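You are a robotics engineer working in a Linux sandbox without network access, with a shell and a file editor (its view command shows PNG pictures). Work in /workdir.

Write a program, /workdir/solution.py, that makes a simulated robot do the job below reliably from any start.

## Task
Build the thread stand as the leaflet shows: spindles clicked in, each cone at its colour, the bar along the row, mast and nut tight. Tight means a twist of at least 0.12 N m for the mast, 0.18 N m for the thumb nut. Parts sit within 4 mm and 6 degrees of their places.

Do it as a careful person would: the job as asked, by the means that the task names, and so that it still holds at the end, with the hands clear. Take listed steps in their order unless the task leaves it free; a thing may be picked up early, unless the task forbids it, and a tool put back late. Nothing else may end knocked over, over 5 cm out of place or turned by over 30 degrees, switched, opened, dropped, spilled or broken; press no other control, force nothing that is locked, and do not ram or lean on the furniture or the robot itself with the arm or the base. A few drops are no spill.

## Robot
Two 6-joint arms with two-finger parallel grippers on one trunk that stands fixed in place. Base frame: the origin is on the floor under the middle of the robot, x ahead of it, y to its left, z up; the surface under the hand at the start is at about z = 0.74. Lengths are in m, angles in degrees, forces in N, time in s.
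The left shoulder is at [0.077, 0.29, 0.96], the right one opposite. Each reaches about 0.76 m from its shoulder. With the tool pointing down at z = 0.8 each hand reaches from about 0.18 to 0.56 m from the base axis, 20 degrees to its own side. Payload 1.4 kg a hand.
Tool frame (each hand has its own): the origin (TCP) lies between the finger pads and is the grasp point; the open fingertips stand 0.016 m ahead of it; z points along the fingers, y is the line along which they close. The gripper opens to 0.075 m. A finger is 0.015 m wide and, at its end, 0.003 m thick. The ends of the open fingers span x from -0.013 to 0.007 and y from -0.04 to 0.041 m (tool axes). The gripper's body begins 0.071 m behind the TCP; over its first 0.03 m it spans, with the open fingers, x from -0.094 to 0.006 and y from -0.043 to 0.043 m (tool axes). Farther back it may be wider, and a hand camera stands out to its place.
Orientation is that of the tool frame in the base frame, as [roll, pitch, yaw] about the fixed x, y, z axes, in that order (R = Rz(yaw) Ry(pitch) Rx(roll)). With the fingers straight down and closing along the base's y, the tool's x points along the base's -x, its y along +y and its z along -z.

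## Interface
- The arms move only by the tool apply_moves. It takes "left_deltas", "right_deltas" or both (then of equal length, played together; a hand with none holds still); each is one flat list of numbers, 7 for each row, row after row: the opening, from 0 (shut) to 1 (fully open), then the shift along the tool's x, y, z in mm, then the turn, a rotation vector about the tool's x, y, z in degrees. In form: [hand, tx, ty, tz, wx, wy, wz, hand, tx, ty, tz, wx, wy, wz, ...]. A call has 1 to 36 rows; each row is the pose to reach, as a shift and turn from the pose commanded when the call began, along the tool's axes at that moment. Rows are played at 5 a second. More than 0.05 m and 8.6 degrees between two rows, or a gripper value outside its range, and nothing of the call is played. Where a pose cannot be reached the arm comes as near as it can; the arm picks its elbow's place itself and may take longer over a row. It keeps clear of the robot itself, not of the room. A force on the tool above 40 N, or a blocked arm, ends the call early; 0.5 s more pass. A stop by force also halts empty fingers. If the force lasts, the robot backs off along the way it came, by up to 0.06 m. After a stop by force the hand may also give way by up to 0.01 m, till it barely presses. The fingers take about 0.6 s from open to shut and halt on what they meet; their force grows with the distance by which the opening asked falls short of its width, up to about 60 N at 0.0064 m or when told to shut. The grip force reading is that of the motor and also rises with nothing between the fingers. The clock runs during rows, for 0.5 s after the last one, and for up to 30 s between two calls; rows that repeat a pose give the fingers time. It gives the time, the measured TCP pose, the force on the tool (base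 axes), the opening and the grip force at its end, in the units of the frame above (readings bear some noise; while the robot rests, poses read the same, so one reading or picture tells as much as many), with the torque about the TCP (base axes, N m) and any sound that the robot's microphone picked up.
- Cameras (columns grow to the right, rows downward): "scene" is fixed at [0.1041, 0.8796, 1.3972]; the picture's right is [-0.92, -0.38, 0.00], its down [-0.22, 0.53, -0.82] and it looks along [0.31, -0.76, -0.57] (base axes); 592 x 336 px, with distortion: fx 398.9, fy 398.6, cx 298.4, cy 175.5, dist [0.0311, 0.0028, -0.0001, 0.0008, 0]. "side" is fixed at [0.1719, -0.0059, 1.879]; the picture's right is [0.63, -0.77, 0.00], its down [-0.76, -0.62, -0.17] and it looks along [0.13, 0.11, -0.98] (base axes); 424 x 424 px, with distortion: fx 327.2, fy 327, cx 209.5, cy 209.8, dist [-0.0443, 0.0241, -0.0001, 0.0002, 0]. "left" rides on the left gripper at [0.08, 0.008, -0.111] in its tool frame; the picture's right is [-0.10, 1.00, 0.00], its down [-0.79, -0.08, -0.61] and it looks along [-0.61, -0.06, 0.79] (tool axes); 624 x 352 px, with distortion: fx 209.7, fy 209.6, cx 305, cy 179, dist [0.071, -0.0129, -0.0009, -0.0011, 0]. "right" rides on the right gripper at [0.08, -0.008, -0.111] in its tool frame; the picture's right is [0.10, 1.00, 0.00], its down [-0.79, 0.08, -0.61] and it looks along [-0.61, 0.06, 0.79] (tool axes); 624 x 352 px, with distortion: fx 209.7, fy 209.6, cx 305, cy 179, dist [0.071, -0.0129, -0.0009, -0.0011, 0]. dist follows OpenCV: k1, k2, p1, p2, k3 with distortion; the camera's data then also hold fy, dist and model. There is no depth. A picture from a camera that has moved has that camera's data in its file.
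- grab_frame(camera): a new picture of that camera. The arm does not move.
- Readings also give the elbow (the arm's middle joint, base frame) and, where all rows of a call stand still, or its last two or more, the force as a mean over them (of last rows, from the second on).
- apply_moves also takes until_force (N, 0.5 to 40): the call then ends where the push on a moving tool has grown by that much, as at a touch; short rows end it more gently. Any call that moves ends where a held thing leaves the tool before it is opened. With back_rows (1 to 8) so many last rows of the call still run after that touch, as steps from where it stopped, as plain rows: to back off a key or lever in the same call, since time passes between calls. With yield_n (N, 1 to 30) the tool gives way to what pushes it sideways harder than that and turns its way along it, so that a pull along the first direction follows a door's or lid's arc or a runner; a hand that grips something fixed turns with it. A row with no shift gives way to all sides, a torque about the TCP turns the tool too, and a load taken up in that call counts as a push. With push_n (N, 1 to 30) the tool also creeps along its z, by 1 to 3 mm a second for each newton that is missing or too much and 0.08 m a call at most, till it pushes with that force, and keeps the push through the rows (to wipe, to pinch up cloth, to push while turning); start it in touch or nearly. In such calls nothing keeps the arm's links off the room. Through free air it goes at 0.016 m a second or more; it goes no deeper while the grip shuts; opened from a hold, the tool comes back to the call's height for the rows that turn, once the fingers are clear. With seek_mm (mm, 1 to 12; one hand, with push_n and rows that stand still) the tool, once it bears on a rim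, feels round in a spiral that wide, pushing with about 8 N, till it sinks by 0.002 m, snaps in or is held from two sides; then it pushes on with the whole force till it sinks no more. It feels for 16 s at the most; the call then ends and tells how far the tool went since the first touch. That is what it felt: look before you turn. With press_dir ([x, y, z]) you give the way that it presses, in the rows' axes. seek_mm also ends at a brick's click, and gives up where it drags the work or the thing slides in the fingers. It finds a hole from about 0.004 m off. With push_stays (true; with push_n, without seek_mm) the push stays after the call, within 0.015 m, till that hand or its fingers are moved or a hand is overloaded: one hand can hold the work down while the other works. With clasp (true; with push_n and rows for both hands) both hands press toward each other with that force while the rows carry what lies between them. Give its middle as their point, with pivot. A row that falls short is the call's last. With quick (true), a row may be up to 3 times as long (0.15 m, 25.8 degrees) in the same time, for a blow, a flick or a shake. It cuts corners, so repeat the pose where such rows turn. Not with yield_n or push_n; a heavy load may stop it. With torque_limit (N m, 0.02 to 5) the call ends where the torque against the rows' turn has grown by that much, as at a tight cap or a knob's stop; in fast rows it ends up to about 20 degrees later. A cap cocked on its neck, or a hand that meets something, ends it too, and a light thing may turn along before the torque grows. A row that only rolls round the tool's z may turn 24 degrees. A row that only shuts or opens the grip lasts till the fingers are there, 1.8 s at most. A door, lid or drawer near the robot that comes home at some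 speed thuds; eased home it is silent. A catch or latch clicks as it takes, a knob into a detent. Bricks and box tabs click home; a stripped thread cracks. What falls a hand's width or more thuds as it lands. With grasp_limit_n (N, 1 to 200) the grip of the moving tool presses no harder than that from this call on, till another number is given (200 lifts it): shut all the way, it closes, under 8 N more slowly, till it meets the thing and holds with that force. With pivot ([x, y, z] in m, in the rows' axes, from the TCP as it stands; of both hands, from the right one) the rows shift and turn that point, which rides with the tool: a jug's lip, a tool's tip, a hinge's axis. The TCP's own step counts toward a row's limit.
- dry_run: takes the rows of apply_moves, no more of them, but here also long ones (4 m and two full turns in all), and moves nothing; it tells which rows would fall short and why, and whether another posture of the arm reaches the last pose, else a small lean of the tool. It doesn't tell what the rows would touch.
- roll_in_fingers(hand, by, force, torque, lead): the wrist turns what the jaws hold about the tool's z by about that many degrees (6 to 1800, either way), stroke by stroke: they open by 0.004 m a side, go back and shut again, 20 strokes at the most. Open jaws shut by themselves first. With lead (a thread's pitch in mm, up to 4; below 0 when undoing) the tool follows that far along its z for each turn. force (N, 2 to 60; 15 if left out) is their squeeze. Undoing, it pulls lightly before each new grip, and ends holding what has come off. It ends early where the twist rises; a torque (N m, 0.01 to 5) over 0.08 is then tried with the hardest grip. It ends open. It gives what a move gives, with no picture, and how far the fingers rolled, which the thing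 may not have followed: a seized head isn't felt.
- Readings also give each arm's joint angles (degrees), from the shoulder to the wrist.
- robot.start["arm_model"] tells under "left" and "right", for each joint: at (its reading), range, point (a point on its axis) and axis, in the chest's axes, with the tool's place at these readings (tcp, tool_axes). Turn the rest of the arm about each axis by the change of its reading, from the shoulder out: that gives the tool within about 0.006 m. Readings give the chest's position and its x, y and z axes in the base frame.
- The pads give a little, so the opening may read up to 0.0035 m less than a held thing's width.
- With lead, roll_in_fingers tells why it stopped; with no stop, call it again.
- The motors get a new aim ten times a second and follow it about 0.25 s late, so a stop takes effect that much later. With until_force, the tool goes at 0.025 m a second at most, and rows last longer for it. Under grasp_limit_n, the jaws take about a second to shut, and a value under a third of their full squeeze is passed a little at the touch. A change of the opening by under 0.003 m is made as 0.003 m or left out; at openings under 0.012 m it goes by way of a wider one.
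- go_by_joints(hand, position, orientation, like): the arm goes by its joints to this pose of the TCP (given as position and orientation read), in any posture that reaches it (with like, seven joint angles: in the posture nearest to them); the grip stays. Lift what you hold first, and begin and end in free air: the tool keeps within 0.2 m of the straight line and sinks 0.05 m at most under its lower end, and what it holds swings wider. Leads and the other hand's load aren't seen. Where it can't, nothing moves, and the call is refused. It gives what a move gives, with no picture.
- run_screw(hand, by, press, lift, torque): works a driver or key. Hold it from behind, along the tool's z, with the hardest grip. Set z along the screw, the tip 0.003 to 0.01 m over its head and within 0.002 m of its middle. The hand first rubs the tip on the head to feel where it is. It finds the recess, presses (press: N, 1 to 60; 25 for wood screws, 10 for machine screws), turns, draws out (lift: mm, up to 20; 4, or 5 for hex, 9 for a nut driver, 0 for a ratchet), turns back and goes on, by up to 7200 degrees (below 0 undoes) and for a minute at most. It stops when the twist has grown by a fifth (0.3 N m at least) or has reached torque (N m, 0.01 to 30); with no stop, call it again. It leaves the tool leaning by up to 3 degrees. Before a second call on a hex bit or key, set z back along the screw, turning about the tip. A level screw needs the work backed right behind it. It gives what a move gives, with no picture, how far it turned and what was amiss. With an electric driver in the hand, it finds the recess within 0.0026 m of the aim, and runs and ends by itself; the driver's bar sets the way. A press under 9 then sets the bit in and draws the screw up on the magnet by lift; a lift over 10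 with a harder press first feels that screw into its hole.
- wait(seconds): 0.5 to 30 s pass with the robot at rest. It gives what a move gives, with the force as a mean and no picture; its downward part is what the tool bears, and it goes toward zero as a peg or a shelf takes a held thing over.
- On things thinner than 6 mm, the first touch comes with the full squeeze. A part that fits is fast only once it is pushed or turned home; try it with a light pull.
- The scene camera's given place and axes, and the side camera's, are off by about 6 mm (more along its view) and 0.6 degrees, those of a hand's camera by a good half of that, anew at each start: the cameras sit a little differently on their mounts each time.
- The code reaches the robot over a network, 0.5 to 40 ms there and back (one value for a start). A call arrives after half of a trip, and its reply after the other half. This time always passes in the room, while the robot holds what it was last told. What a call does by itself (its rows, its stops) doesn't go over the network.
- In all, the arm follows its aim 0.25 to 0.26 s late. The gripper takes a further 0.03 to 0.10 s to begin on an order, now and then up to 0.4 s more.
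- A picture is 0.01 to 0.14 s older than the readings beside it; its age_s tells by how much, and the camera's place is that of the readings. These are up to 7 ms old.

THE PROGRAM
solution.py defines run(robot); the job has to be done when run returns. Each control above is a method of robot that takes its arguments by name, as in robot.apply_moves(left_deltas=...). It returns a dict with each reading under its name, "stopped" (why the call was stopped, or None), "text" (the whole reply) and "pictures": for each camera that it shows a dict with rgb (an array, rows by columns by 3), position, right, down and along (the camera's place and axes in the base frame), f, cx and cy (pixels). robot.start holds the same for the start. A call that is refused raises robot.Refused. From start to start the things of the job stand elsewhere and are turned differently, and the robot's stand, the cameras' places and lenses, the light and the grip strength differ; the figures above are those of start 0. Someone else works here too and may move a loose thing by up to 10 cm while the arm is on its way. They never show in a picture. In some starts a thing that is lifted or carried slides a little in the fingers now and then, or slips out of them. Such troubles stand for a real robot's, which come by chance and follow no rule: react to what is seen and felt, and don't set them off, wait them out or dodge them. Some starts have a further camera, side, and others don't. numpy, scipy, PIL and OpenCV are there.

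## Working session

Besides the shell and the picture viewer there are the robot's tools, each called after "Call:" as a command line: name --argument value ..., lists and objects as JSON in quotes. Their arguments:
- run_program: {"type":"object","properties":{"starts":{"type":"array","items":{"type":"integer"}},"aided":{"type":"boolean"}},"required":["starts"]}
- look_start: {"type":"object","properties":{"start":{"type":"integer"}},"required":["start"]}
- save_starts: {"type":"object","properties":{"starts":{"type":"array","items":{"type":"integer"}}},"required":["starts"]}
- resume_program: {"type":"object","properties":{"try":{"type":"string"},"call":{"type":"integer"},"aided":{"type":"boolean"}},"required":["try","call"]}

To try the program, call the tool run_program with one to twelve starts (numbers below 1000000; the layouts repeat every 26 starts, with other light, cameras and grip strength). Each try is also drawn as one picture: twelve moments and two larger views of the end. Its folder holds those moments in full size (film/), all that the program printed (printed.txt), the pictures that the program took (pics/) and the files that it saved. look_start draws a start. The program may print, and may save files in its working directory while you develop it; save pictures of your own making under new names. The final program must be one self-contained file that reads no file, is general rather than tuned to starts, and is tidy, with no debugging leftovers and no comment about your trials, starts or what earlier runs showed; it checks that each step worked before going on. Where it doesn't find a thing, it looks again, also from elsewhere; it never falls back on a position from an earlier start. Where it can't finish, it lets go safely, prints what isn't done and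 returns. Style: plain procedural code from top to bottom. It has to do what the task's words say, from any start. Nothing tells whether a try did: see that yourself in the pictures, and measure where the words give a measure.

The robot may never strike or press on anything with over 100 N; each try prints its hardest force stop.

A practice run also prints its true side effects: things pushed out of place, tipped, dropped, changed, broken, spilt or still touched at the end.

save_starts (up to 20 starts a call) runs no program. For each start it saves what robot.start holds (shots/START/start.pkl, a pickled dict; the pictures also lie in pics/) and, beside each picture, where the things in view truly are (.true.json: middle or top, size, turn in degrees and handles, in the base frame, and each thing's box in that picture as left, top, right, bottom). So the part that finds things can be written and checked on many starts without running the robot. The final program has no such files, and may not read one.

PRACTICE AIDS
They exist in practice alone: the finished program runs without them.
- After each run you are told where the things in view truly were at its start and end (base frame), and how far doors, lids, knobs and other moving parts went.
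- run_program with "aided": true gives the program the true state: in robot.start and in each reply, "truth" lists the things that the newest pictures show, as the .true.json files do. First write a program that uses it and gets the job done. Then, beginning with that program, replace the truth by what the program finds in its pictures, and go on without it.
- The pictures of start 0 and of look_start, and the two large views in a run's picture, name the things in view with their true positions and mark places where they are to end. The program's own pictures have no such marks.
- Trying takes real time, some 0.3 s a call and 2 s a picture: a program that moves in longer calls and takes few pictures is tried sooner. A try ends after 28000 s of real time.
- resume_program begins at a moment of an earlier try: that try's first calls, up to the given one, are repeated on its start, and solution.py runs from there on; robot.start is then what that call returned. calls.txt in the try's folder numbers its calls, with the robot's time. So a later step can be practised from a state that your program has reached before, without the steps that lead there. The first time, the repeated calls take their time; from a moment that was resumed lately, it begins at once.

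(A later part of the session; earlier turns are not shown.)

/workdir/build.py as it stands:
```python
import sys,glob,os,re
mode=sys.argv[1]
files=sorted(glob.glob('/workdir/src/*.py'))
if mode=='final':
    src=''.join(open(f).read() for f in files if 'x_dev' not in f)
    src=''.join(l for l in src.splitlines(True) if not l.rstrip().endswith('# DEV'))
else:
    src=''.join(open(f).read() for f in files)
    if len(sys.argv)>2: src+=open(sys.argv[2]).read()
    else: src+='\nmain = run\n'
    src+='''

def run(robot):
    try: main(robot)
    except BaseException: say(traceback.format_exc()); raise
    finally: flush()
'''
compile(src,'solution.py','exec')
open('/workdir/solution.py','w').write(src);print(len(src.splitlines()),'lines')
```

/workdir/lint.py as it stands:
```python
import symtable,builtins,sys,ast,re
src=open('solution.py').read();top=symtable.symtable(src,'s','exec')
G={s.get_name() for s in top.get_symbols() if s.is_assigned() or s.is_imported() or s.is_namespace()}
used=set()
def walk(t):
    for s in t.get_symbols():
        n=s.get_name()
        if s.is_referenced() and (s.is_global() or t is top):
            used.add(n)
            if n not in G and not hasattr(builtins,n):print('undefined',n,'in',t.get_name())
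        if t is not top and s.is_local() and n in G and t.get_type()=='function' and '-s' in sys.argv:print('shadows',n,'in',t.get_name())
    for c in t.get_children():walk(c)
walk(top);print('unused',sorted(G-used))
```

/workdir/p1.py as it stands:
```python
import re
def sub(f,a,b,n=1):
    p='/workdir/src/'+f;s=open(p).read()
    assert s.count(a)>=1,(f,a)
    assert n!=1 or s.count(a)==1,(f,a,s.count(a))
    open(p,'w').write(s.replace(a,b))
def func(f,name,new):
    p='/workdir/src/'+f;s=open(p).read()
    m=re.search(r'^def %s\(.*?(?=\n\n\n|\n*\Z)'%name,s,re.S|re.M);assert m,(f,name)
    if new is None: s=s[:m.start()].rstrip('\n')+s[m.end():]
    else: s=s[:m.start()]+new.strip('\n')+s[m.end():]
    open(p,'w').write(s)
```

```bash
cd /workdir; cat src/d_room.py src/e_sight.py | grep -v '# DEV$' | tail -n +331; cat src/f_find.py | grep -v '# DEV$' | head -150
```

```text
    'adapter': [('any', 17.5, 0, 14.5, 42, 'both', 0, 0)] + [('dark', 4, z, 4, z, 'both', 0, 0) for z in (0, 42)],
    'cone': [('colour', 30.5, 8, 25, 103, 'both', 0, 0), ('dark', 12.3, 113, 12.3, 113, 'both', 0, 0)],
    'nut': [('brass', 12.2, 5, 12.2, 16, 'both', 0, 0), ('brass', 7, 0, 7, 4, 'foot', 0, 0)] + [
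        ('dark', 2.8, z, 2.8, z, 'both', 0, 0) for z in (0, 16)]}


def mount_camera(arm):
    picture = world.robot.start['pictures'][arm.name]
    p, R, _, _ = chain(arm, arm.q)
    left, _, right = np.linalg.svd(np.array([picture['right'], picture['down'], picture['along']]).T)
    arm.camera = make_thing('camera', R.T @ (picture['position'] - p), R.T @ left @ right, arm)
    arm.focal = np.array([picture['f'], picture.get('fy', picture['f'])])
    arm.centre = np.array([picture['cx'], picture['cy']])
    arm.dist = np.array(picture.get('dist', np.zeros(5)))
    arm.gain = np.ones(3) / 150


def stances_now():
    return {arm.name: arm.stance for arm in world.arms}


def look(arm):
    reply = world.robot.grab_frame(camera=arm.name)
    view = SimpleNamespace(arm=arm, rgb=reply['pictures'][arm.name]['rgb'], stances=stances_now())
    return view


def image_of(view):
    """The picture with the light and the colour cast evened out."""
    return (view.rgb * view.arm.gain).astype(np.float32)


def project(arm, points):
    """Pixels of points given in the camera's axes."""
    x, y = np.moveaxis(points[..., :2] / np.maximum(points[..., 2:], 0.2 * np.linalg.norm(points, axis=-1, keepdims=True)), -1, 0)
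    k1, k2, p1, p2, _ = arm.dist
    r2 = np.minimum(x * x + y * y, 3.5)
    k = 1 + k1 * r2 + k2 * r2 * r2
    return np.stack([x * k + 2 * p1 * x * y + p2 * (r2 + 2 * x * x),
                     y * k + p1 * (r2 + 2 * y * y) + 2 * p2 * x * y], -1) * arm.focal + arm.centre


def sample(image, pixels):
    return cv2.remap(image, pixels.astype(np.float32), None, cv2.INTER_LINEAR, borderMode=cv2.BORDER_REPLICATE)


def edge_piece(points, inside, step, eye):
    """Resamples a polyline every few pixels: rows of point, direction, a point inside the shape, colour step, weight."""
    along = np.r_[0, np.cumsum(np.linalg.norm(np.diff(unit(points - eye), axis=0), axis=1))]
    count = int(np.clip(along[-1] / 0.016, 2, 36))
    at = (np.arange(count) + 0.5)[:, None] / count * along[-1] + [-1e-4, 1e-4]
    before, after = np.stack([np.interp(at.T, along, column) for column in points.T], -1)
    return np.hstack([(before + after) / 2, unit(after - before), np.tile([*inside, *step, 1 / (1 + 0.1 * count)], (count, 1))])


def outline(thing, eye):
    """The edges that a thing shows to an eye, both in the thing's own axes."""
    pieces = []
    if thing.kind.startswith('finger'):
        edge = FINGER_EDGE * [1, 1 if thing.kind == 'finger+' else -1, 1]
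        pieces += [edge_piece(edge[i:i + 2], edge[[0, 2, 5]].mean(0), STEPS['dark'], eye) for i in range(5)]
    for step, *size in RECTANGLES.get(thing.kind, []):
        x, y, length, width, z = np.array(size) * MM
        corners = [x, y, z] + np.array([[-1, -1, 0], [1, -1, 0], [1, 1, 0], [-1, 1, 0], [-1, -1, 0]]) * [length, width, 0]
        pieces += [edge_piece(np.linspace(a, b, 12), (x, y, z), step, eye) for a, b in zip(corners, corners[1:])]
    for step, r0, z0, r1, z1, ends, x, y in ROUNDS.get(thing.kind, []):
        step = STEPS[thing.colour if step == 'colour' else step]
        r0, z0, r1, z1, x, y = np.array([r0, z0, r1, z1, x, y]) * MM
        heading = np.arctan2(eye[1] - y, eye[0] - x)
        radius_at_eye = r0 + (r1 - r0) * (eye[2] - z0) / max(z1 - z0, MM)
        half = np.arccos(np.clip(radius_at_eye / np.hypot(eye[0] - x, eye[1] - y), -0.95, 0.95))
        near, far = heading + np.linspace(-half, half, 17), heading + np.linspace(half, 2 * np.pi - half, 17)
        foot, top = (np.c_[x + r * np.cos(a), y + r * np.sin(a), np.full(17, z)] for r, z, a in (
            (r0, z0, near if eye[2] > z0 else far), (r1, z1, far if eye[2] > z1 else near)))
        lines = [foot] * (ends in ('foot', 'both')) + [top] * (ends in ('top', 'both'))
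        if z1 - z0 > 5 * MM:
            lines += [np.linspace([x + r0 * np.cos(a), y + r0 * np.sin(a), z0],
                                  [x + r1 * np.cos(a), y + r1 * np.sin(a), z1], 12) for a in near[[0, -1]]]
        pieces += [edge_piece(line, (x, y, (z0 + z1) / 2), step, eye) for line in lines]
    return np.vstack(pieces)


def fingers_of(arm, width):
    return [make_thing(kind, [0, side * width / 2, 0], parent=arm) for kind, side in (('finger+', 1), ('finger-', -1))]


def screens(arm, stances):
    """All that may stand in the way of this arm's camera, with its pose at these stances."""
    things = [thing for thing in world.things if thing.kind not in ('zone', 'leaflet')]
    things += [world.ledge, make_thing('palm', np.zeros(3), parent=other_arm(arm))]
    for each in world.arms:
        things += fingers_of(each, stances[each.name].width)
    return [(thing, *frame(thing, stances)[:2]) for thing in things]


def hidden(points, eye, blockers, owner=None):
    """Which points cannot be seen from the eye; the thing that they belong to counts a little smaller."""
    covered = np.zeros(len(points), bool)
    stop = 1 - 6 * MM / np.linalg.norm(points - eye, axis=1)
    for thing, p, R in blockers:
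        origin, rays = (eye - p) @ R, (points - eye) @ R
        margin = -0.8 * MM if thing is owner else 1.2 * MM
        for shape in SOLIDS[thing.kind]:
            rate = rays @ shape.planes[:, :3].T + 1e-12
            crossing = (margin - shape.planes[:, 3] - shape.planes[:, :3] @ origin) / rate
            covered |= np.where(rate < 0, crossing, 0).max(1) < np.minimum(np.where(rate > 0, crossing, 1).min(1), stop)
    return covered


def visible_edges(view, thing, blockers):
    """A thing's edges in a picture: pixel, outward normal, colour step, and how twists shift them along the normal."""
    eye, axes, camera_levers = frame(view.arm.camera, view.stances)
    p, R, levers = frame(thing, view.stances)
    edges = outline(thing, (eye - p) @ R)
    points = edges[:, :3] @ R.T + p
    seen = (points - eye) @ axes
    pixels = project(view.arm, seen)
    ok = (pixels > 3).all(1) & (pixels < np.array(view.rgb.shape[1::-1]) - 4).all(1) & (seen[:, 2] > 0.03)
    if not thing.kind.startswith('finger'):
        ok[ok] = ~hidden(points[ok], eye, blockers, thing)
    edges, points, seen, pixels = edges[ok], points[ok], seen[ok], pixels[ok]
    slopes = (project(view.arm, seen[:, None] + 1e-5 * axes) - pixels[:, None]) / 1e-5
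    normals = unit(np.einsum('nk,nkp->np', edges[:, 3:6] @ R.T, slopes))[:, ::-1] * [1, -1]
    pull = np.einsum('nkp,np->nk', slopes, normals)
    outward = np.sign((pull * ((edges[:, :3] - edges[:, 6:9]) @ R.T)).sum(1))[:, None]
    pull = pull * outward
    return SimpleNamespace(view=view, thing=thing, pixels=pixels, normals=normals * outward, steps=edges[:, 9:12],
                           weights=edges[:, 12], plain=ok.sum() > min(30, len(ok) / 3), rows=np.c_[pull, np.cross(points, pull)],
                           levers=levers + [(vector, -twists) for vector, twists in camera_levers])


def contrast(inside, outside, steps):
    """How well colours fit the two sides of edges; where any step will do, the inside must not be the gaudier."""
    change = inside - outside
    either = 0.6 * np.linalg.norm(change, axis=2) - 1.5 * (np.ptp(inside, axis=2) - np.ptp(outside, axis=2) - 0.06).clip(0)
    return np.where(steps.any(1)[:, None], np.einsum('nsc,nc->ns', change, steps), either)


def nearest_edges(image, edges, reach):
    """How far along its normal each edge truly lies, and how sure that is."""
    places = np.arange(-reach - 1.5, reach + 1.51, 0.5)
    line = edges.pixels[:, None] + edges.normals[:, None] * places[:, None]
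    across = edges.normals[:, None, ::-1] * [0.8, -0.8]
    colours = (sample(image, line - across) + sample(image, line) + sample(image, line + across)) / 3
    strength = contrast((colours[:, :-4] + colours[:, 1:-3]) / 2, (colours[:, 3:-1] + colours[:, 4:]) / 2, edges.steps)
    middle = strength[:, 1:-1]
    peak = (middle >= strength[:, :-2]) & (middle > strength[:, 2:])
    best = np.argmax(peak * np.sqrt(np.clip(middle, 0, 0.4)) * (1 - 0.5 * (places[3:-3] / reach) ** 2), axis=1)
    row = np.arange(len(best))
    a, b, c = (strength[row, best + k] for k in range(3))
    offset = places[3:-3][best] + 0.25 * (c - a) / np.maximum(2 * b - a - c, 1e-6)
    sureness = peak[row, best] * np.clip((b - 0.02) / 0.06, 0, 1)
    return np.where(sureness > 0, offset, 0), sureness


def best_shift(image, group, reach):
    """The shift in the picture that lays these edges on the most contrast."""
    pixels, normals, steps = (np.vstack([getattr(edges, name) for edges in group]) for name in ('pixels', 'normals', 'steps'))
    stride, gap = (1, 1.2) if reach < 20 else (2, 2)
    shifts = np.mgrid[-reach:reach + 1:stride, -reach:reach + 1:stride].reshape(2, -1).T
    moved = pixels[:, None] + shifts
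    inside, outside = (sample(image, moved + side * gap * normals[:, None]) for side in (-1, 1))
    score = np.sqrt(np.clip(contrast(inside, outside, steps) - 0.02, 0, 0.25)).sum(0)
    return shifts[np.argmax(score * (1 - 0.12 * (shifts ** 2).sum(1) / reach ** 2))]


def root_of(thing):
    return root_of(thing.parent) if hasattr(thing.parent, 'kind') else thing


def fit(sightings, free, reaches=(12, 4, 2.5, 1.5, 1.5)):
    """Adjusts the free vectors, each given with its doubt, till the things' outlines lie on the pictures' edges.

    sightings are pairs of a view and the things to look for in it. A reach over 6 pixels shifts whole outlines.
    Returns the edges, each with how well the picture bears it out.
    """
    free = list({id(vector): (vector, doubt) for vector, doubt in free}.values())
    ends = np.cumsum([0] + [len(vector) for vector, _ in free])
    columns = {id(vector): slice(a, b) for (vector, _), a, b in zip(free, ends, ends[1:])}
    firmness = 1 / np.concatenate([np.broadcast_to(doubt, len(vector)) for vector, doubt in free]) ** 2
    images = [image_of(view) for view, _ in sightings]
    for reach in reaches:
        found = []
        for (view, things), image in zip(sightings, images):
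            blockers = screens(view.arm, view.stances)
            seen = [edges for edges in (visible_edges(view, thing, blockers) for thing in things) if len(edges.pixels)]
            shifts = {}
            for edges in seen:
                root = root_of(edges.thing)
                if reach <= 6:
                    edges.offset, edges.sureness = nearest_edges(image, edges, reach)
                    continue
                if id(root) not in shifts:
                    shifts[id(root)] = best_shift(image, [e for e in seen if root_of(e.thing) is root], reach)
                edges.offset, edges.sureness = edges.normals @ shifts[id(root)], np.full(len(edges.pixels), 0.03)
            found += seen
        if not found:
            return []
        for edges in found:
            edges.offset = edges.offset - edges.thing.bias[0]
            edges.slopes = np.zeros((len(edges.rows), ends[-1]))
            for vector, effect in [(v, edges.rows @ twists) for v, twists in edges.levers] + [(edges.thing.bias, 1.0)]:
                if id(vector) in columns:
                    edges.slopes[:, columns[id(vector)]] += effect
        slopes = np.vstack([edges.slopes for edges in found])
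        offsets = np.concatenate([edges.offset for edges in found])
        sureness = np.concatenate([edges.sureness * edges.weights for edges in found])
        now = np.concatenate([vector for vector, _ in free])
        change = np.zeros(len(now))
        for spread in np.array([2, 1, 0.5, 0.3, 0.3]) * reach:
            weighted = slopes.T * (sureness / 0.7 ** 2 / (1 + ((offsets - slopes @ change) / spread) ** 2))
            change = np.linalg.solve(weighted @ slopes + np.diag(firmness), weighted @ offsets - firmness * now)
        for vector, _ in free:
            vector += change[columns[id(vector)]]
    for edges in found:
        edges.borne = edges.sureness * (np.abs(edges.offset - edges.slopes @ change) < 0.8)
    return found


def support(found, thing, view=None):
    """The share of a thing's visible outline that the pictures bear out."""
    borne = [edges.borne for edges in found if edges.thing is thing and (view is None or edges.view is view)]
    return sum(b.sum() for b in borne) / (sum(len(b) for b in borne) + 6)


def merit(found):
    """How far the edges that are borne out outweigh those that are not."""
    return sum((edges.borne - 0.4) @ edges.weights for edges in found)


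def best_support(found, thing, views):
    """The support for a thing in the best of these pictures; nan if it is hidden in all of them."""
    return max((support(found, thing, edges.view) for edges in found
                if edges.thing is thing and edges.plain and any(edges.view is view for view in views)), default=np.nan)


# ---------------------------------------------------------------- finding things on the table

CELL = 3 * MM
GRID = np.stack(np.meshgrid(np.arange(0.12, 0.82, CELL), np.arange(-0.66, 0.716, CELL), indexing='ij'), -1)
TABLE_COLOUR = np.array([0.78, 0.89, 1.0])
# Each paint's redness and yellowness, their spread, and its least and greatest brightness.
PAINTS = {'table': (-0.038, -0.06, 0.04, 0.5, 1.7), 'grey': (0.002, 0.014, 0.04, 0.56, 3), 'dark': (0, 0, 0.06, 0, 0.62),
          'wood': (0.095, 0.16, 0.07, 0.3, 3), 'brass': (0.085, 0.25, 0.1, 0.3, 3), 'yellow': (0.085, 0.33, 0.11, 0.4, 3),
          'orange': (0.28, 0.29, 0.13, 0.4, 3), 'teal': (-0.27, -0.11, 0.14, 0.2, 3), 'purple': (0.125, -0.14, 0.09, 0.2, 3)}


def disc(inner, outer):
    return lambda x, y: (np.hypot(x, y) >= inner) & (np.hypot(x, y) <= outer)


def oblong(length, width, hollow=None, at=(0, 0)):
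    def covers(x, y):
        beyond = np.maximum(np.abs(x - at[0]) - length, np.abs(y - at[1]) - width)
        return (beyond <= 0) & (beyond >= -(hollow or np.inf))
    return covers


# What shows where a thing stands: paint, height, region (mm), and how much it counts, below 0 for its absence.
STENCILS = {
    'base': [('grey', 12, oblong(172, 44), 1), ('grey', 12, oblong(200, 70, 14), -1)] + [
        (colour, 12, oblong(22, 10, at=(x, -39)), 1) for colour, x in zip(COLOURS, (-140, -56, 56, 140))],
    'rack': [('wood', 22, oblong(113, 28), 1), ('wood', 4, oblong(113, 28), 1), ('wood', 22, oblong(127, 42, 10), -1),
             ('free', 0, oblong(135, 50, 14), 1)],
    'bar': [('grey', 8, oblong(156, 7), 2), ('grey', 8, oblong(170, 22, 10), -2), ('free', 0, oblong(170, 40, 12), 1)],
    'leaflet': [('grey', 4, oblong(210, 25, at=(0, 25)), 1), ('free', 0, oblong(210, 15, at=(0, 15)), -1),
                ('free', 0, oblong(210, 12, at=(0, -12)), 1)],
    'dish': [('dark', 4, disc(0, 31), 1), ('dark', 4, disc(36, 44), -1), ('free', 0, disc(38, 48), 1)],
    'adapter': [('grey', 42, disc(4, 13), 1), ('grey', 22, disc(0, 14), 1), ('grey', 4, disc(0, 16), 1),
                ('free', 0, disc(0, 14), -1), ('free', 0, disc(26, 36), 3)],
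    'cone': [('colour', 22, disc(0, 27), 1), ('colour', 90, disc(14, 24), 1), ('free', 0, disc(38, 50), 0.5)],
    'nut': [('brass', 12, disc(3, 11), 1), ('brass', 4, disc(0, 10), 1), ('free', 0, disc(18, 28), 2)]}
# Heights (mm) at which fallen parts are sought, and the paints by which they show.
LEVELS = np.arange(4, 101, 6)
SIGNS = {'dish': ['dark'], 'adapter': ['grey', 'thin'], 'cone': ['colour'], 'bar': ['grey', 'thin'], 'nut': ['brass']}


def rays_through(view, pixels):
    """The directions in the room in which a picture's pixels look."""
    rays = cv2.undistortPoints(((pixels - view.arm.centre) / view.arm.focal).reshape(-1, 1, 2), np.eye(3), view.arm.dist)[:, 0]
    return np.c_[rays, np.ones(len(rays))] @ frame(view.arm.camera, view.stances)[1].T


def open_pixels(view, known=()):
    """1 where the hand does not cover a picture; with known things, only where it shows the table and none of them."""
    eye, axes, _ = frame(view.arm.camera, view.stances)
    half = view.stances[view.arm.name].width / 2
    hand = np.array([(x, side * (y + half), z) for side in (1, -1) for x, y, z in (
        (0.009, 0.007, 0.02), (0.009, 0.036, -0.058), (-0.09, 0.036, -0.058))])
    hand = project(view.arm, (hand - view.arm.camera.place) @ view.arm.camera.R)
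    shapes = [(shape.corners @ R.T + p - eye) @ axes for thing in known for p, R, _ in [frame(thing)] for shape in SOLIDS[thing.kind]]
    mask = np.ones(view.rgb.shape[:2], np.float32)
    if known:
        rays = rays_through(view, np.indices(mask.shape)[::-1, ::8, ::8].transpose(1, 2, 0))
        ground = eye + rays * (TABLE - eye[2]) / np.minimum(rays[:, 2:], -0.01)
        mask = cv2.resize(np.float32(inside_table(ground) > 0.02).reshape(mask[::8, ::8].shape), mask.shape[::-1]).round()
    for corners in [np.vstack([hand, hand + [0, 300]])] + [project(view.arm, seen) for seen in shapes if seen[:, 2].min() > 0.03]:
        cv2.fillConvexPoly(mask, cv2.convexHull(corners.round().astype(np.int32)), 0)
    return cv2.erode(mask, np.ones((5, 5))) if known else mask


def table_pixels(view, height, known=()):
    """Where the cells of the grid at a height lie in a picture, and how much that picture counts for each."""
    eye, axes, _ = frame(view.arm.camera, view.stances)
    coarse = GRID[1::3, 1::3]
    seen = (np.dstack([coarse, np.full(coarse.shape[:2], TABLE + height * MM)]) - eye) @ axes
    pixels, weight = (cv2.resize(values.astype(np.float32), None, fx=3, fy=3)
                      for values in (project(view.arm, seen), (seen[..., 2] > 0.05) / (seen ** 2).sum(2)))
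    return pixels, cv2.remap(open_pixels(view, known), pixels, None, cv2.INTER_NEAREST) * weight


def balance(arm, views):
    """Sets a camera's gains so that the table gets its standard colour."""
    middle = (np.abs(GRID - [0.42, 0]) < [0.2, 0.45]).all(2)
    colours = []
    for view in views:
        pixels, weight = table_pixels(view, 0)
        colours.append(sample(view.rgb, pixels)[middle & (weight > 0)].astype(float))
    colours = np.vstack(colours)
    hues = colours / (colours.sum(1, keepdims=True) + 1)
    arm.gain = TABLE_COLOUR / np.median(colours[np.abs(hues - np.median(hues, 0)).max(1) < 0.015], 0)


def likeness(image, paint):
    """How much each pixel looks like a paint; thin is whatever stands out from its surroundings."""
    soft = cv2.GaussianBlur(image, (0, 0), 0.6)
    if paint == 'thin':
        ground = cv2.medianBlur(np.clip(image * 120, 0, 255).astype(np.uint8), 27) / np.float32(120)
        return np.clip(np.linalg.norm(soft - ground, axis=2) / 0.2 - 0.2, 0, 1)
    redness, yellowness, spread, darkest, brightest = PAINTS[paint]
    r, g, b = np.moveaxis(soft, 2, 0)
    total, bright = r + g + b + 0.15, np.maximum(np.maximum(r, g), b)
    off = (((r - g) / total - redness) ** 2 + (((r + g) / 2 - b) / total - yellowness) ** 2) / spread ** 2
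    return (np.exp(-off * off) * np.clip(np.minimum(bright - darkest, brightest - bright) / 0.12 + 0.5, 0, 1)).astype(np.float32)


def chart(views, known=()):
    """Gives a function that maps, for a paint and a height, how far the pictures agree that the paint is there.

    A cell is free where any picture shows the bare table in it. Known things are left out of the pictures.
    """
    @lru_cache(1)
    def painted(paint):
        return [likeness(image_of(view), paint) for view in views]

    @lru_cache(None)
    def shown(paint, height):
        free, total, weights = 0, 0, 12 if known else 1
        for view, image in zip(views, painted('table' if paint == 'free' else paint)):
            pixels, weight = table_pixels(view, 0 if paint == 'free' else height, known)
            share = sample(image, pixels)
            free, total, weights = np.maximum(free, (weight > 0) * share), total + weight * share, weights + weight
        return free if paint == 'free' else total / weights
    return shown


def table_edges(free):
    """The lines that bound the largest patch of bare table."""
    bare = cv2.morphologyEx((free > 0.8).astype(np.uint8), cv2.MORPH_OPEN, np.ones((9, 9), np.uint8))
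    _, labels = cv2.connectedComponents(bare)
    return ConvexHull(GRID[labels == np.bincount(labels[bare > 0]).argmax()]).equations


def inside_table(points):
    """How far points are from the table's nearest edge."""
    return -(points[..., :2] @ world.table[:, :2].T + world.table[:, 2]).max(-1)


def match(maps, stencil, colour, lift, yaws):
    """For each cell, how well a stencil fits there, and at which of these yaws."""
    x, y = np.mgrid[-74:75, -74:75] * CELL / MM
    scores, best_yaws = np.zeros((2, *GRID.shape[:2]), np.float32)
    for yaw in yaws:
        score = 1
        for paint, height, region, weight in stencil:
            kernel = region(x * np.cos(yaw) + y * np.sin(yaw), y * np.cos(yaw) - x * np.sin(yaw)).astype(np.float32)
            kernel = kernel[np.ix_(*(np.abs(x[:, 0]) <= np.abs(axis[kernel > 0]).max() for axis in (x, y)))]
            shown = maps(colour if paint == 'colour' else paint, height + lift)
            share = cv2.filter2D(shown, -1, kernel / kernel.sum(), borderType=cv2.BORDER_CONSTANT)
            score = score * np.clip(share if weight > 0 else 1 - share, 0.03, 1) ** abs(weight)
        scores, best_yaws = np.maximum(scores, score), np.where(score > scores, yaw, best_yaws)
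    return scores ** (1 / len(stencil)), best_yaws
```

```bash
cd /workdir; cat src/f_find.py | grep -v '# DEV$' | tail -n +151; cat src/g_survey.py | grep -v '# DEV$'
```

```text
def gaps_over(things, height):
    """How far each cell of the grid at a height is from the nearest of these things."""
    cells = np.dstack([GRID, np.full(GRID.shape[:2], TABLE + height * MM)])
    return reduce(np.minimum, (gaps_to(thing, cells, np.array(0.0)) for thing in things), np.ones(GRID.shape[:2]))


def spot(maps, kind, colour=None, count=1, known=(), lifts=(0,)):
    """The best fitting places for standing things of a kind, where no known ones are; each has a score."""
    yaws = np.arange(-180, 0, 3.0) * DEG if kind in ('rack', 'bar') else np.zeros(1)
    yaws = np.arange(-135, -44, 3.0) * DEG if kind in ('base', 'leaflet') else yaws
    scores, yaws = np.swapaxes([match(maps, STENCILS[kind], colour, lift, yaws) for lift in lifts], 0, 1)
    for score, lift in zip(scores, lifts):
        score[gaps_over(known, lift + 14) < 12 * MM] = 0
    found = []
    for _ in range(count):
        best = np.unravel_index(scores.argmax(), scores.shape)
        thing = make_thing(kind, [*GRID[best[1:]], TABLE + lifts[best[0]] * MM], posed(yaws[best], 0), colour=colour)
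        thing.score = scores[best]
        scores[:, np.linalg.norm(GRID - thing.place[:2], axis=2) < 0.04] = 0
        found.append(thing)
    return found


def news(maps, first_maps, paint, size):
    """For each cell at each level, how much more of a paint there is than at first, in patches of about a size."""
    more = np.array([maps(paint, level) - 0.8 * cv2.dilate(first_maps(paint, level), np.ones((3, 3))) for level in LEVELS])
    near, wide = (gaussian_filter(more.clip(0), (0, spread / CELL, spread / CELL)) for spread in (size / 4, size * 1.5))
    return np.moveaxis(near - 0.7 * wide, 0, 2)


def spot_patches(maps, first_maps, like, paint, count):
    """The poses in which a part covers the most of what is new, found by drawing and varying poses at random."""
    beads, draw, found, tries = LOAD_BEADS[like.kind], world.random, [], 20000
    volume, own = news(maps, first_maps, paint, beads[0, 3]), beads[:, :3] - BOUNDS[like.kind].mean(0)
    origin, cell = np.r_[GRID[0, 0], TABLE + LEVELS[0] * MM], np.array([CELL, CELL, (LEVELS[1] - LEVELS[0]) * MM])
    for _ in range(count):
        odds = (volume.clip(1e-3).astype(float) ** 4 * (LEVELS < 66)).ravel()
        middles = origin + cell * np.column_stack(np.unravel_index(draw.choice(odds.size, tries, p=odds / odds.sum()), volume.shape))
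        tilts = draw.choice([0, 90, 90] if like.kind in HOLDS else [0], tries) + draw.normal(0, 12, tries) * draw.random(tries)
        yaws = draw.uniform(0, 2 * np.pi, (2, tries))
        axes = turn(above(yaws[0])) @ turn(np.outer(tilts * DEG, [0, 1, 0])) @ turn(above(yaws[1]))
        for spread in (1, 0.7, 0.5, 0.3, 0.2, 0):
            points = middles[:, None] + own @ np.swapaxes(axes, 1, 2)
            values = map_coordinates(volume, ((points - origin) / cell).T, order=1, mode='nearest')
            lowest = points[..., 2].min(1) - TABLE
            scores = values.mean(0) - 0.5 * values.std(0) - 30 * (3 * MM - lowest).clip(0) - 8 * (lowest - beads[0, 3] - 0.02).clip(0)
            best = np.argsort(-scores)[:150].repeat(20)
            middles = middles[best] + spread * draw.normal(0, 3 * MM, (len(best), 3))
            middles += spread * axes[best, :, np.ptp(own, axis=0).argmax()] * draw.normal(0, 0.15 * np.ptp(own), (len(best), 1))
            axes = turn(spread * draw.normal(0, 4 * DEG, (len(best), 3))) @ axes[best]
        found.append(centred(like, middles[0], axes[0]))
        volume[cKDTree(points[best[0], :, :2]).query(GRID)[0] < 0.012 + beads[0, 3]] = 0
    return found


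def grain_of(view):
    """For each pixel: how clearly lines show in it, twice their angle, how dark it is and whether it is uncovered."""
    image = cv2.GaussianBlur(image_of(view), (0, 0), 0.7)
    slope = cv2.Sobel(image, -1, 1, 0) + 1j * cv2.Sobel(image, -1, 0, 1)
    grain = -gaussian_filter((slope ** 2).sum(2), 2) / (gaussian_filter((np.abs(slope) ** 2).sum(2), 2) + 0.05)
    return np.dstack([np.abs(grain), np.angle(grain), gaussian_filter(likeness(image, 'dark'), 2), open_pixels(view)])


def streaks(views):
    """Gives a function that tells, for each piece of each of many lines, how far the pictures show a line there, and darkness."""
    pictures = [(view.arm, *frame(view.arm.camera, view.stances)[:2],
                 np.pad((40 * grain_of(view)).round().astype(np.int8), [(1, 1), (1, 1), (0, 0)])) for view in views]

    def shown(points):
        total, weights = 0, 12
        for arm, eye, axes, grain in pictures:
            seen = ((points - eye) @ axes).astype(np.float32)
            pixels = project(arm, seen)
            at = ((pixels[:, 1:] + pixels[:, :-1]) / 2 + 1.5).astype(int).clip(0, np.array(grain.shape[1::-1]) - 1)
            clear, angle, dark, uncovered = np.moveaxis(grain[at[..., 1], at[..., 0]], 2, 0) / np.float32(40)
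            along = np.cos(angle - 2 * np.angle(np.diff(pixels @ [1, 1j]))).clip(0) ** 6
            weight = uncovered * (seen[:, 1:, 2] > 0.05) / ((seen[:, 1:] ** 2).sum(2) + 0.03)
            total, weights = total + weight * [clear * along, dark], weights + weight
        return total / weights
    return shown


def draw_rods(view, count):
    """Points and directions of rods that lie, lean or stand so as to explain the lines in a picture."""
    draw, grain, eye = world.random, grain_of(view), frame(view.arm.camera, view.stances)[0]
    odds = (grain[..., 0].astype(float) ** 4 * open_pixels(view, things_of('leaflet') + things_of('cone')) + 1e-9).ravel()
    rows, columns = np.unravel_index(draw.choice(odds.size, count, p=odds / odds.sum()), grain.shape[:2])
    angles, rays = grain[rows, columns, 1] / 2, rays_through(view, np.c_[columns, rows])
    across = np.cross(rays, rays_through(view, np.c_[columns + np.cos(angles), rows + np.sin(angles)]))
    level = unit(np.cross(across, UP))
    points = eye + rays * ((TABLE + 4 * MM + 0.06 * draw.random(count) ** 2 - eye[2]) / np.minimum(rays[:, 2], -0.01))[:, None]
    return points, unit(level * draw.choice([1, -1], (count, 1)) + unit(np.cross(across, level)) * 0.15 * draw.standard_cauchy((count, 1)))


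def spot_rods(views, like, count):
    """The poses in which a rod explains the most lines that were not there at first, found by drawing and varying them."""
    draw, now, at_first, found = world.random, streaks(views), streaks(world.first_views), []
    stations = np.linspace(-0.43, 0.43, 8)[:, None] * np.ptp(CORNERS[like.kind])

    def rate(middles, ways, thoroughly=True):
        points = middles[:, None] + ways[:, None] * stations
        lines, dark = now(points) - (0.6 * at_first(points) if thoroughly else 0)
        gaps = np.min([gaps_to(thing, points, np.array(0.012 * (thing.kind == 'leaflet'))) for thing in world.things], 0)
        lowest, head = points[..., 2].min(1) - TABLE, (dark[:, -1] - dark[:, :-2].mean(1)) * (like.kind == 'mast')
        return (lines.mean(1) - 0.5 * lines.std(1) + 0.4 * head - 0.4 * (1 - gaps / (3 * MM)).clip(0, 1).mean(1)
                - 30 * (3 * MM - lowest).clip(0) - 8 * (lowest - 0.045).clip(0))

    seeds = []
    for view in views:
        middles, ways = draw_rods(view, 8000)
        middles += ways * draw.uniform(-1, 1, (len(ways), 1)) * stations[-1]
        best = np.argsort(-rate(middles, ways, False))[:500]
        seeds.append((middles[best], ways[best]))
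    seeds = [np.vstack(values) for values in zip(*seeds)]
    scores = rate(*seeds)
    for _ in range(count):
        best = np.argsort(-scores)[:200]
        middles, ways = seeds[0][best], seeds[1][best]
        for spread in (1, 1, 0.7, 0.5, 0.3, 0.2):
            middles, ways = middles.repeat(20, 0), ways.repeat(20, 0)
            middles += spread * (draw.normal(0, 3 * MM, ways.shape) + ways * draw.normal(0, 0.3 * stations[-1], (len(ways), 1)))
            ways = unit(ways + spread * draw.normal(0, 4 * DEG, ways.shape))
            rates = rate(middles, ways)
            best = np.argsort(-rates)[:100]
            middles, ways = middles[best], ways[best]
        found.append(centred(like, middles[0], posed(np.arctan2(ways[0, 1], ways[0, 0]), np.arccos(ways[0, 2]))))
        axis = np.linspace(middles[0] + ways[0] * stations[0] * 2, middles[0] + ways[0] * stations[-1] * 2, 30)
        scores[(cKDTree(axis).query(seeds[0])[0] < 0.03) & (np.abs(seeds[1] @ ways[0]) > 0.9)] = -1
    return found


def spot_fallen(views, like, count):
    """Guesses of where a missing part has got to."""
    if like.kind in RODS:
        return spot_rods(views, like, count + 1)
    maps = chart(views, [thing for thing in world.things if thing.kind in PARTS or thing.kind == 'leaflet'])
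    return [guess for paint in SIGNS[like.kind]
            for guess in spot_patches(maps, chart(world.first_views), like, like.colour or paint, count)]


# ---------------------------------------------------------------- survey and calibration

FIXED = 1e-6
ON_TABLE = np.array([8 * MM, 8 * MM, FIXED, FIXED, FIXED, 2 * DEG])
FALLEN = np.array([3 * MM, 8 * MM, 8 * MM, 4 * DEG, 3 * DEG, 0.4 * DEG])
TUMBLED = np.array([6 * MM, 6 * MM, 6 * MM, 8 * DEG, 8 * DEG, 3 * DEG])
# The tilts (degrees) at which a part may come to rest; under 45 it leans on something.
TILTS = {'mast': [90], 'spindle': [0, 92], 'dish': [0, 14, 27], 'adapter': [0, 94, 180], 'cone': [0, 93], 'bar': [0],
         'nut': [0, 90, 180]}
# Tool x, y, z, yaw and pitch (degrees) from which the left hand surveys its side; the right one mirrors them.
OUTLOOKS = np.array([(0.24, 0.47, 1.0, 0, 3), (0.32, 0.50, 0.99, -55, 22), (0.36, 0.30, 1.0, -10, 8),
                     (0.26, 0.24, 1.0, -5, 3), (0.26, 0.08, 1.02, -12, 12), (0.38, 0.10, 1.06, -25, 25),
                     (0.30, 0.0, 1.06, -75, 27), (0.30, 0.20, 0.98, 70, 14)])
WANTED = [('rack', None, 1), ('bar', None, 1), *(('cone', colour, 1) for colour in COLOURS), ('dish', None, 4),
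          ('adapter', None, 4), ('nut', None, 1)]


def calibrate(views, reaches):
    """Fits joint offsets, camera mounts and the base's pose to these pictures; returns those that show the base."""
    base = world.base
    free = [(base.slack, [0.05, 0.05, FIXED, FIXED, FIXED, 6 * DEG]), (base.bias, 0.3)]
    sightings = [(view, [base]) for view in views]
    for arm in world.arms:
        free += [(arm.zero, 2.2 * DEG), (arm.shift, 10 * MM), (arm.camera.slack, [3.5 * MM] * 3 + [0.35 * DEG] * 3)]
        sightings += [(view, fingers_of(arm, view.stances[arm.name].width)) for view in views if view.arm is arm][:2]
    free += [(view.stances[view.arm.name].play, PLAY) for view in views]
    found = fit(sightings, free, reaches)
    return [view for view in views if support(found, base, view) > 0.4]


def shows_base(view):
    return len(visible_edges(view, world.base, screens(view.arm, view.stances)).pixels) > 70


def find_base(views):
    """Finds the base plate in each arm's pictures and makes both arms agree on where it is."""
    world.base, anchors = None, []
    for arm in world.arms:
        own = [view for view in views if view.arm is arm]
        balance(arm, own)
        own.sort(key=lambda view: -table_pixels(view, 0)[1][(np.abs(GRID - [0.4, 0.04]) < [0.1, 0.25]).all(2)].clip(0, 1).sum())
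        seen, view = max(((spot(chart([view]), 'base')[0], view) for view in own[:4]), key=lambda pair: pair[0].score)
        if seen.score < 0.15:
            raise Setback(f'the {arm.name} camera does not find the base')
        world.base = world.base or seen
        p, R, _ = frame(world.base)
        swing = yaw_of(R) - yaw_of(seen.R)
        foot = arm.point[0] + arm.shift
        arm.zero[0] += swing * arm.axis[0, 2]
        arm.shift += p - foot - posed(swing, 0) @ (seen.place - foot)
        anchors.append(view)
        calibrate(anchors, (12, 6, 5, 4, 3, 2))
    return calibrate([view for view in views if shows_base(view)], (26, 6, 4, 3, 2))


def level(thing):
    """Takes over a thing's fitted place and heading, with the thing standing upright at its old height."""
    p, R, _ = frame(thing)
    put(thing, [p[0], p[1], thing.place[2]], posed(yaw_of(R), 0))


def viewpoints(arm, target, distances, elevations, skews, margin):
    """The free postures with the target in the clear part of the picture, and the camera's place in each."""
    around, distance, elevation, skew, below = (values.ravel() for values in np.meshgrid(
        np.arange(0, 360, 15) * DEG, distances, np.array(elevations) * DEG, np.array(skews) * DEG, [14 * DEG, 25 * DEG]))
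    eyes = target + distance[:, None] * np.c_[np.cos(elevation) * np.cos(around), np.cos(elevation) * np.sin(around),
                                              np.sin(elevation)]
    R = facing(around + np.pi + skew, 52.4 * DEG - elevation + below)
    q, ok = solve(arm, eyes - R @ arm.camera.place, R)
    ok &= wrist_is_safe(q) & (q > arm.low + 3 * DEG).all(1) & (q < arm.high - 3 * DEG).all(1)
    ok[ok] = clearance(arm, q[ok], WIDEST, arm.load) > margin
    return q[ok], eyes[ok]


def look_from(arm, postures):
    """Takes a picture from each of these postures that can be reached, and parks the arm."""
    views = []
    for q in postures:
        try:
            travel(arm, q)
        except Setback as setback:
            print(f'a view is left out: {setback}')
            continue
        views.append(look(arm))
    park(arm)
    return views


def look_round(scatter):
    """Pictures of the whole table from above all that may stand on it."""
    for arm in sorted(world.arms, key=lambda arm: -abs(tool_pose(arm)[0][1])):
        park(arm)
    zone = make_thing('zone', [0.4, 0, TABLE])
    world.things.append(zone)
    views = []
    try:
        for arm in world.arms:
            side = np.sign(arm.point[0, 1])
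            poses = OUTLOOKS + scatter * world.random.uniform(-1, 1, OUTLOOKS.shape) * [0.03, 0.06, 0, 15, 0]
            q, ok = solve(arm, poses[:, :3] * [1, side, 1], facing(poses[:, 3] * side * DEG, poses[:, 4] * DEG))
            views += look_from(arm, q[ok & (clearance(arm, q, WIDEST, arm.load) > 0.02)])
    finally:
        forget(zone)
    return views


def look_closely(arm, target, count, distances=(0.24, 0.3)):
    """Pictures of a place from postures that differ as much as they can."""
    q, _ = viewpoints(arm, target, distances, [35, 50, 65], [0], 0.035)
    chosen = [arm.q]
    for _ in range(min(count, len(q))):
        chosen.append(q[np.linalg.norm(q[:, None] - chosen, axis=2).min(1).argmax()])
    return look_from(arm, sorted(chosen[1:], key=lambda posture: posture[5]))


def refine(views, things):
    """Sharpens the places of things that stand on the table; returns how well the pictures bear each out."""
    sightings = [(view, things) for view in views]
    free = [(thing.slack, ON_TABLE) for thing in things] + [(view.stances[view.arm.name].play, PLAY) for view in views]
    found = fit(sightings, free, (5, 3, 2))
    for thing in things:
        level(thing)
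    return [support(found, thing) for thing in things]


def fill_rack(views, rack, counts):
    """Finds out in which of the rack's holes the mast and the spindles stand."""
    holes = list(np.arange(-2, 3) * 45 * MM)
    for kind in ('mast', 'spindle'):
        rods = [make_thing(kind, [x, 0, 10 * MM], parent=rack) for x in holes] if counts[kind] else []
        for rod in rods:
            found = fit([(view, [rod]) for view in views], [(rod.slack, [1.5 * MM] * 3 + [0.5 * DEG] * 3)], (3, 2))
            rod.score = support(found, rod)
            rod.slack[:] = 0
        for rod in sorted(rods, key=lambda rod: -rod.score)[:counts[kind]]:
            if rod.score > 0.4:
                world.things.append(rod)
                holes.remove(rod.place[0])


def is_placed(thing):
    return thing is not world.base and root_of(thing) is world.base


def take_stock(views):
    """Replaces what is known of the loose things by what these pictures show."""
    kept = [thing for thing in world.things if is_placed(thing) or any(thing is arm.load for arm in world.arms)]
    rests, maps = things_of('rest'), chart(views)
    world.things, world.table = [world.base] + kept, table_edges(maps('free', 0))
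    if refine(views, [world.base])[0] < 0.5:
        seen = spot(maps, 'base')[0]
        put(world.base, seen.place, seen.R)
        refine(views, [world.base])
    world.things += [leaflet for leaflet in spot(maps, 'leaflet') if leaflet.score > 0.6]
    loose = []
    for kind, colour, count in WANTED:
        count -= sum(thing.kind == kind and thing.colour == colour for thing in kept)
        known, lifts = (world.things + loose, (0, 14)) if kind == 'bar' else (world.things + loose + rests, (0,))
        loose += [thing for thing in spot(maps, kind, colour, count, known, lifts) if thing.score > (0.4 if kind == 'nut' else 0.55)]
    world.things += loose
    for thing, borne in zip(loose, refine(views, loose)):
        thing.borne = borne
        if borne < (0.28 if thing.kind == 'cone' else 0.42):
            forget(thing)
        elif thing.kind == 'bar' and thing.place[2] > TABLE:
            rests = [make_thing('rest', [*thing.place[:2], TABLE], thing.R)]
    world.things += rests
    for rack in things_of('rack'):
        fill_rack(views, rack, {'mast': 1 - len(things_of('mast')), 'spindle': 4 - len(things_of('spindle'))})


def first_survey(scatter):
    """Finds the base, calibrates both arms on it from afar and from close by, and finds all the parts."""
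    world.things = [make_thing('zone', [0.4, 0, TABLE])]
    for arm in world.arms:
        arm.zero[:], arm.shift[:], arm.camera.slack[:] = 0, 0, 0
    views = look_round(scatter)
    world.things = []
    showing = calibrate(find_base(views), (3, 2, 1.5))
    take_stock(views)
    close = [view for arm in world.arms for view in look_closely(arm, place_of(world.base), 4)]
    showing = calibrate(showing + [view for view in close if shows_base(view)], (10, 4, 2.5, 1.5, 1.5))
    if min(sum(view.arm is arm for view in showing) for arm in world.arms) < 3:
        raise Setback('the base is not seen well enough to calibrate the arms')
    level(world.base)
    take_stock(views + close)
    world.first_views, world.calibrated = views, True


def ground_under(place):
    """The height of the table, or of the base or the rack where they lie under a place."""
    point = np.array([[*place[:2], TABLE + 5 * MM]])
    return TABLE + max([SOLIDS[thing.kind][0].corners[:, 2].max() for thing in things_of('base') + things_of('rack')
                        if gaps_to(thing, point, np.array(0.0))[0] < 0], default=0)


def lift_of(part):
    """How far a loose part's lowest point is above the table."""
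    return part.place[2] + (CORNERS[part.kind] @ part.R[2]).min() - TABLE


def poses_near(guess):
    """The ways in which a part may stand, lean or lie about a guessed pose."""
    middle, R = middle_of(guess), frame(guess)[1]
    if guess.kind in RODS + ('bar',):
        along = R[:, int(guess.kind in RODS) * 2] * np.ptp(CORNERS[guess.kind]) / 14
        return [centred(guess, middle + shift * along, R @ flip) for shift in (0, -1, 1, -2, 2)
                for flip in [np.eye(3), posed(0, np.pi)][:1 + (guess.kind in RODS)]]
    poses = [centred(guess, middle, posed(yaw * DEG, tilt * DEG), TABLE + lift * MM) for tilt in TILTS[guess.kind]
             for yaw in range(0, 360 if tilt % 180 else 1, 30 if tilt > 45 else 60) for lift in ([0] if 0 < tilt < 45 else [0, 12, 23])]
    return [centred(guess, middle, R)] + [
        part for part in poses if lift_of(part) < MM or room_for(part, part.place - lift_of(part) * UP, part.R) < 0.01]


def weigh(part, views, reach):
    """Fits a part to pictures from the pose that it has, and notes how well they bear it out."""
    plays = [view.stances[view.arm.name].play for view in views]
    before = np.array(plays)
    free = [(part.slack, TUMBLED)] + [(play, 2 * PLAY + 0.1 * DEG) for play in plays]
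    found = fit([(view, [part]) for view in views], free, (reach, 4, 3, 2))
    part.score, part.shown = merit(found), sum(edges.weights.sum() for edges in found) + 6
    part.borne = part.score / part.shown + 0.4 * bool(found)
    for play, old in zip(plays, before):
        play[:] = old
    put(part, *frame(part)[:2])
    return part


def come_to_rest(part):
    """The part resting flat, if it nearly does; else as it leans, which is unlikely where nothing is there to lean on."""
    middle, (yaw, tilt) = middle_of(part), leaning_of(part.R)
    flat = min(TILTS[part.kind], key=lambda flat: abs(flat * DEG - tilt) + (0 < flat < 45)) * DEG
    spin = posed(yaw_of(part.R) - yaw, 0) if tilt < 45 * DEG else np.eye(3)
    resting, doubt = centred(part, middle, posed(yaw, flat) @ spin, ground_under(middle)), 0
    if abs(flat - tilt) > 1.5 * DEG + 7 * MM / np.ptp(CORNERS[part.kind]) or not -0.01 < middle[2] - middle_of(resting)[2] < 5 * MM:
        resting, lift = centred(part, middle, posed(yaw, tilt) @ spin), lift_of(part)
        resting.place[2] -= min(lift, 0)
        doubt = 0.04 + 0.15 * (room_for(resting, resting.place, resting.R) > 8 * MM or not -0.012 < lift < 0.045)
    resting.borne = part.borne - doubt
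    resting.score = (resting.borne - 0.4) * part.shown
    return resting


def likeliest_pose(views, guess, reach):
    """The part as it best fits the nearest pictures about a guessed pose."""
    views = [view for view in views if len(visible_edges(view, guess, screens(view.arm, view.stances)).pixels) > 8]
    views = sorted(views, key=lambda view: np.linalg.norm(frame(view.arm.camera, view.stances)[0] - middle_of(guess)))[:5]
    poses = sorted((weigh(part, views, reach) for part in poses_near(guess)), key=lambda part: -part.score)
    for part in poses[:3] * 2:
        shift = world.random.normal(0, [MM, MM, 0.04 * np.ptp(CORNERS[part.kind][:, 2])])
        poses.append(weigh(centred(part, middle_of(part) + part.R @ shift, part.R), views, 5))
    poses = [come_to_rest(part) for part in poses]
    part = max(poses, key=lambda part: part.score)
    return part


def look_at(place, count):
    """Close pictures of a place by the nearer hand."""
    arm = min(world.arms, key=lambda arm: np.linalg.norm(place - arm.point[0]))
    return look_closely(arm, place, count, (0.17, 0.2)) or look_closely(arm, place, count)


def examine(views, part):
    """Looks closely at a part that is not made out for sure, and keeps it as it then seems, if it is there at all."""
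    views += look_at(middle_of(part), 4)
    forget(part)
    part = likeliest_pose(views, part, 12)
    if part.borne > (0.3 if part.kind == 'cone' else 0.45) and room_for(part, part.place, part.R) > -0.015:
        world.things.append(part)


def seek_fallen(views, earlier):
    """Examines the loose parts that are not as they were earlier, and seeks the missing ones, also among other things."""
    for part in [thing for thing in world.things if thing.kind in ('dish', 'adapter', 'cone', 'nut') and thing.parent is None]:
        if not any(old.kind == part.kind and old.R[2, 2] > 0.995 and np.linalg.norm(old.place - part.place) < 0.008 for old in earlier):
            examine(views, part)
    for kind, colour, count in [('mast', None, 1), ('spindle', None, 4)] + WANTED[1:]:
        def missing():
            return count - sum(thing.kind == kind and thing.colour == colour for thing in world.things)

        if missing() and world.lost and world.lost.kind == kind:
            views += look_closely(world.lost.arm, np.r_[world.lost.place[:2], TABLE], 4)
        if missing():
            like = make_thing(kind, np.zeros(3), colour=colour)
            parts = [likeliest_pose(views, guess, 12 if colour else 6) for guess in spot_fallen(views, like, missing() + 2)]
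            for part in sorted(parts, key=lambda part: -part.score)[:missing() + 2]:
                if missing() and part.borne > 0.25 and room_for(part, part.place, part.R) > -0.015:
                    world.things.append(part)
                    examine(views, part)
```

```bash
cd /workdir; export OMP_NUM_THREADS=1 OPENBLAS_NUM_THREADS=1; grep -n "\.borne" src/*.py | cut -c1-150; cat > /tmp/e.py <<'EOF'
from p1 import *
sub('g_survey.py', "        thing.borne = borne\n", "        thing.borne = borne  # DEV\n")
s=open('build.py').read()
s=s.replace("""endswith('# DEV'))
""","""endswith('# DEV'))
    src=re.sub(r'\\n    (\\w+) = ([^\\n]*)\\n    return \\1\\n',r'\\n    return \\2\\n',src)
""")
open('build.py','w').write(s)
EOF
PYTHONPATH=. python3 /tmp/e.py; cp solution.py /tmp/before.py; python3 build.py final; diff /tmp/before.py solution.py; python3 lint.py; grep -nE "DEV|say\(|dev_|open\(|pickle" solution.py; awk 'length>140' solution.py | wc -l
```

```text
src/e_sight.py:248:        edges.borne = edges.sureness * (np.abs(edges.offset - edges.slopes @ change) < 0.8)
src/e_sight.py:254:    borne = [edges.borne for edges in found if edges.thing is thing and (view is None or edges.view is view)]
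src/e_sight.py:260:    return sum((edges.borne - 0.4) @ edges.weights for edges in found)
src/g_survey.py:166:        thing.borne = borne
src/g_survey.py:228:    part.borne = part.score / part.shown + 0.4 * bool(found)
src/g_survey.py:245:    resting.borne = part.borne - doubt
src/g_survey.py:246:    resting.score = (resting.borne - 0.4) * part.shown
src/g_survey.py:260:    say('   pose', part.kind, (middle_of(guess) * 1000).round(), '%.2f' % getattr(guess, 'score', 0), '->', (middle_of(part) * 100
src/g_survey.py:276:    if part.borne > (0.3 if part.kind == 'cone' else 0.45) and room_for(part, part.place, part.R) > -0.015:
src/g_survey.py:297:                if missing() and part.borne > 0.25 and room_for(part, part.place, part.R) > -0.015:
2562 lines
664,665c664
<     view = SimpleNamespace(arm=arm, rgb=reply['pictures'][arm.name]['rgb'], stances=stances_now())
<     return view
---
>     return SimpleNamespace(arm=arm, rgb=reply['pictures'][arm.name]['rgb'], stances=stances_now())
1326d1324
<         thing.borne = borne
1417,1418c1415
<     part = max(poses, key=lambda part: part.score)
<     return part
---
>     return max(poses, key=lambda part: part.score)
unused ['finger', 'run']
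0
```

```bash
cd /workdir; rm -rf old/src_057; cp -r src old/src_057; cp solution.py old/final_057.py; md5sum solution.py; df -h /workdir | tail -1
```

```text
f5480ecc8fc2ad810e9f0bf772109418  solution.py
/dev/vda        252G   12G   70G  14% /
```

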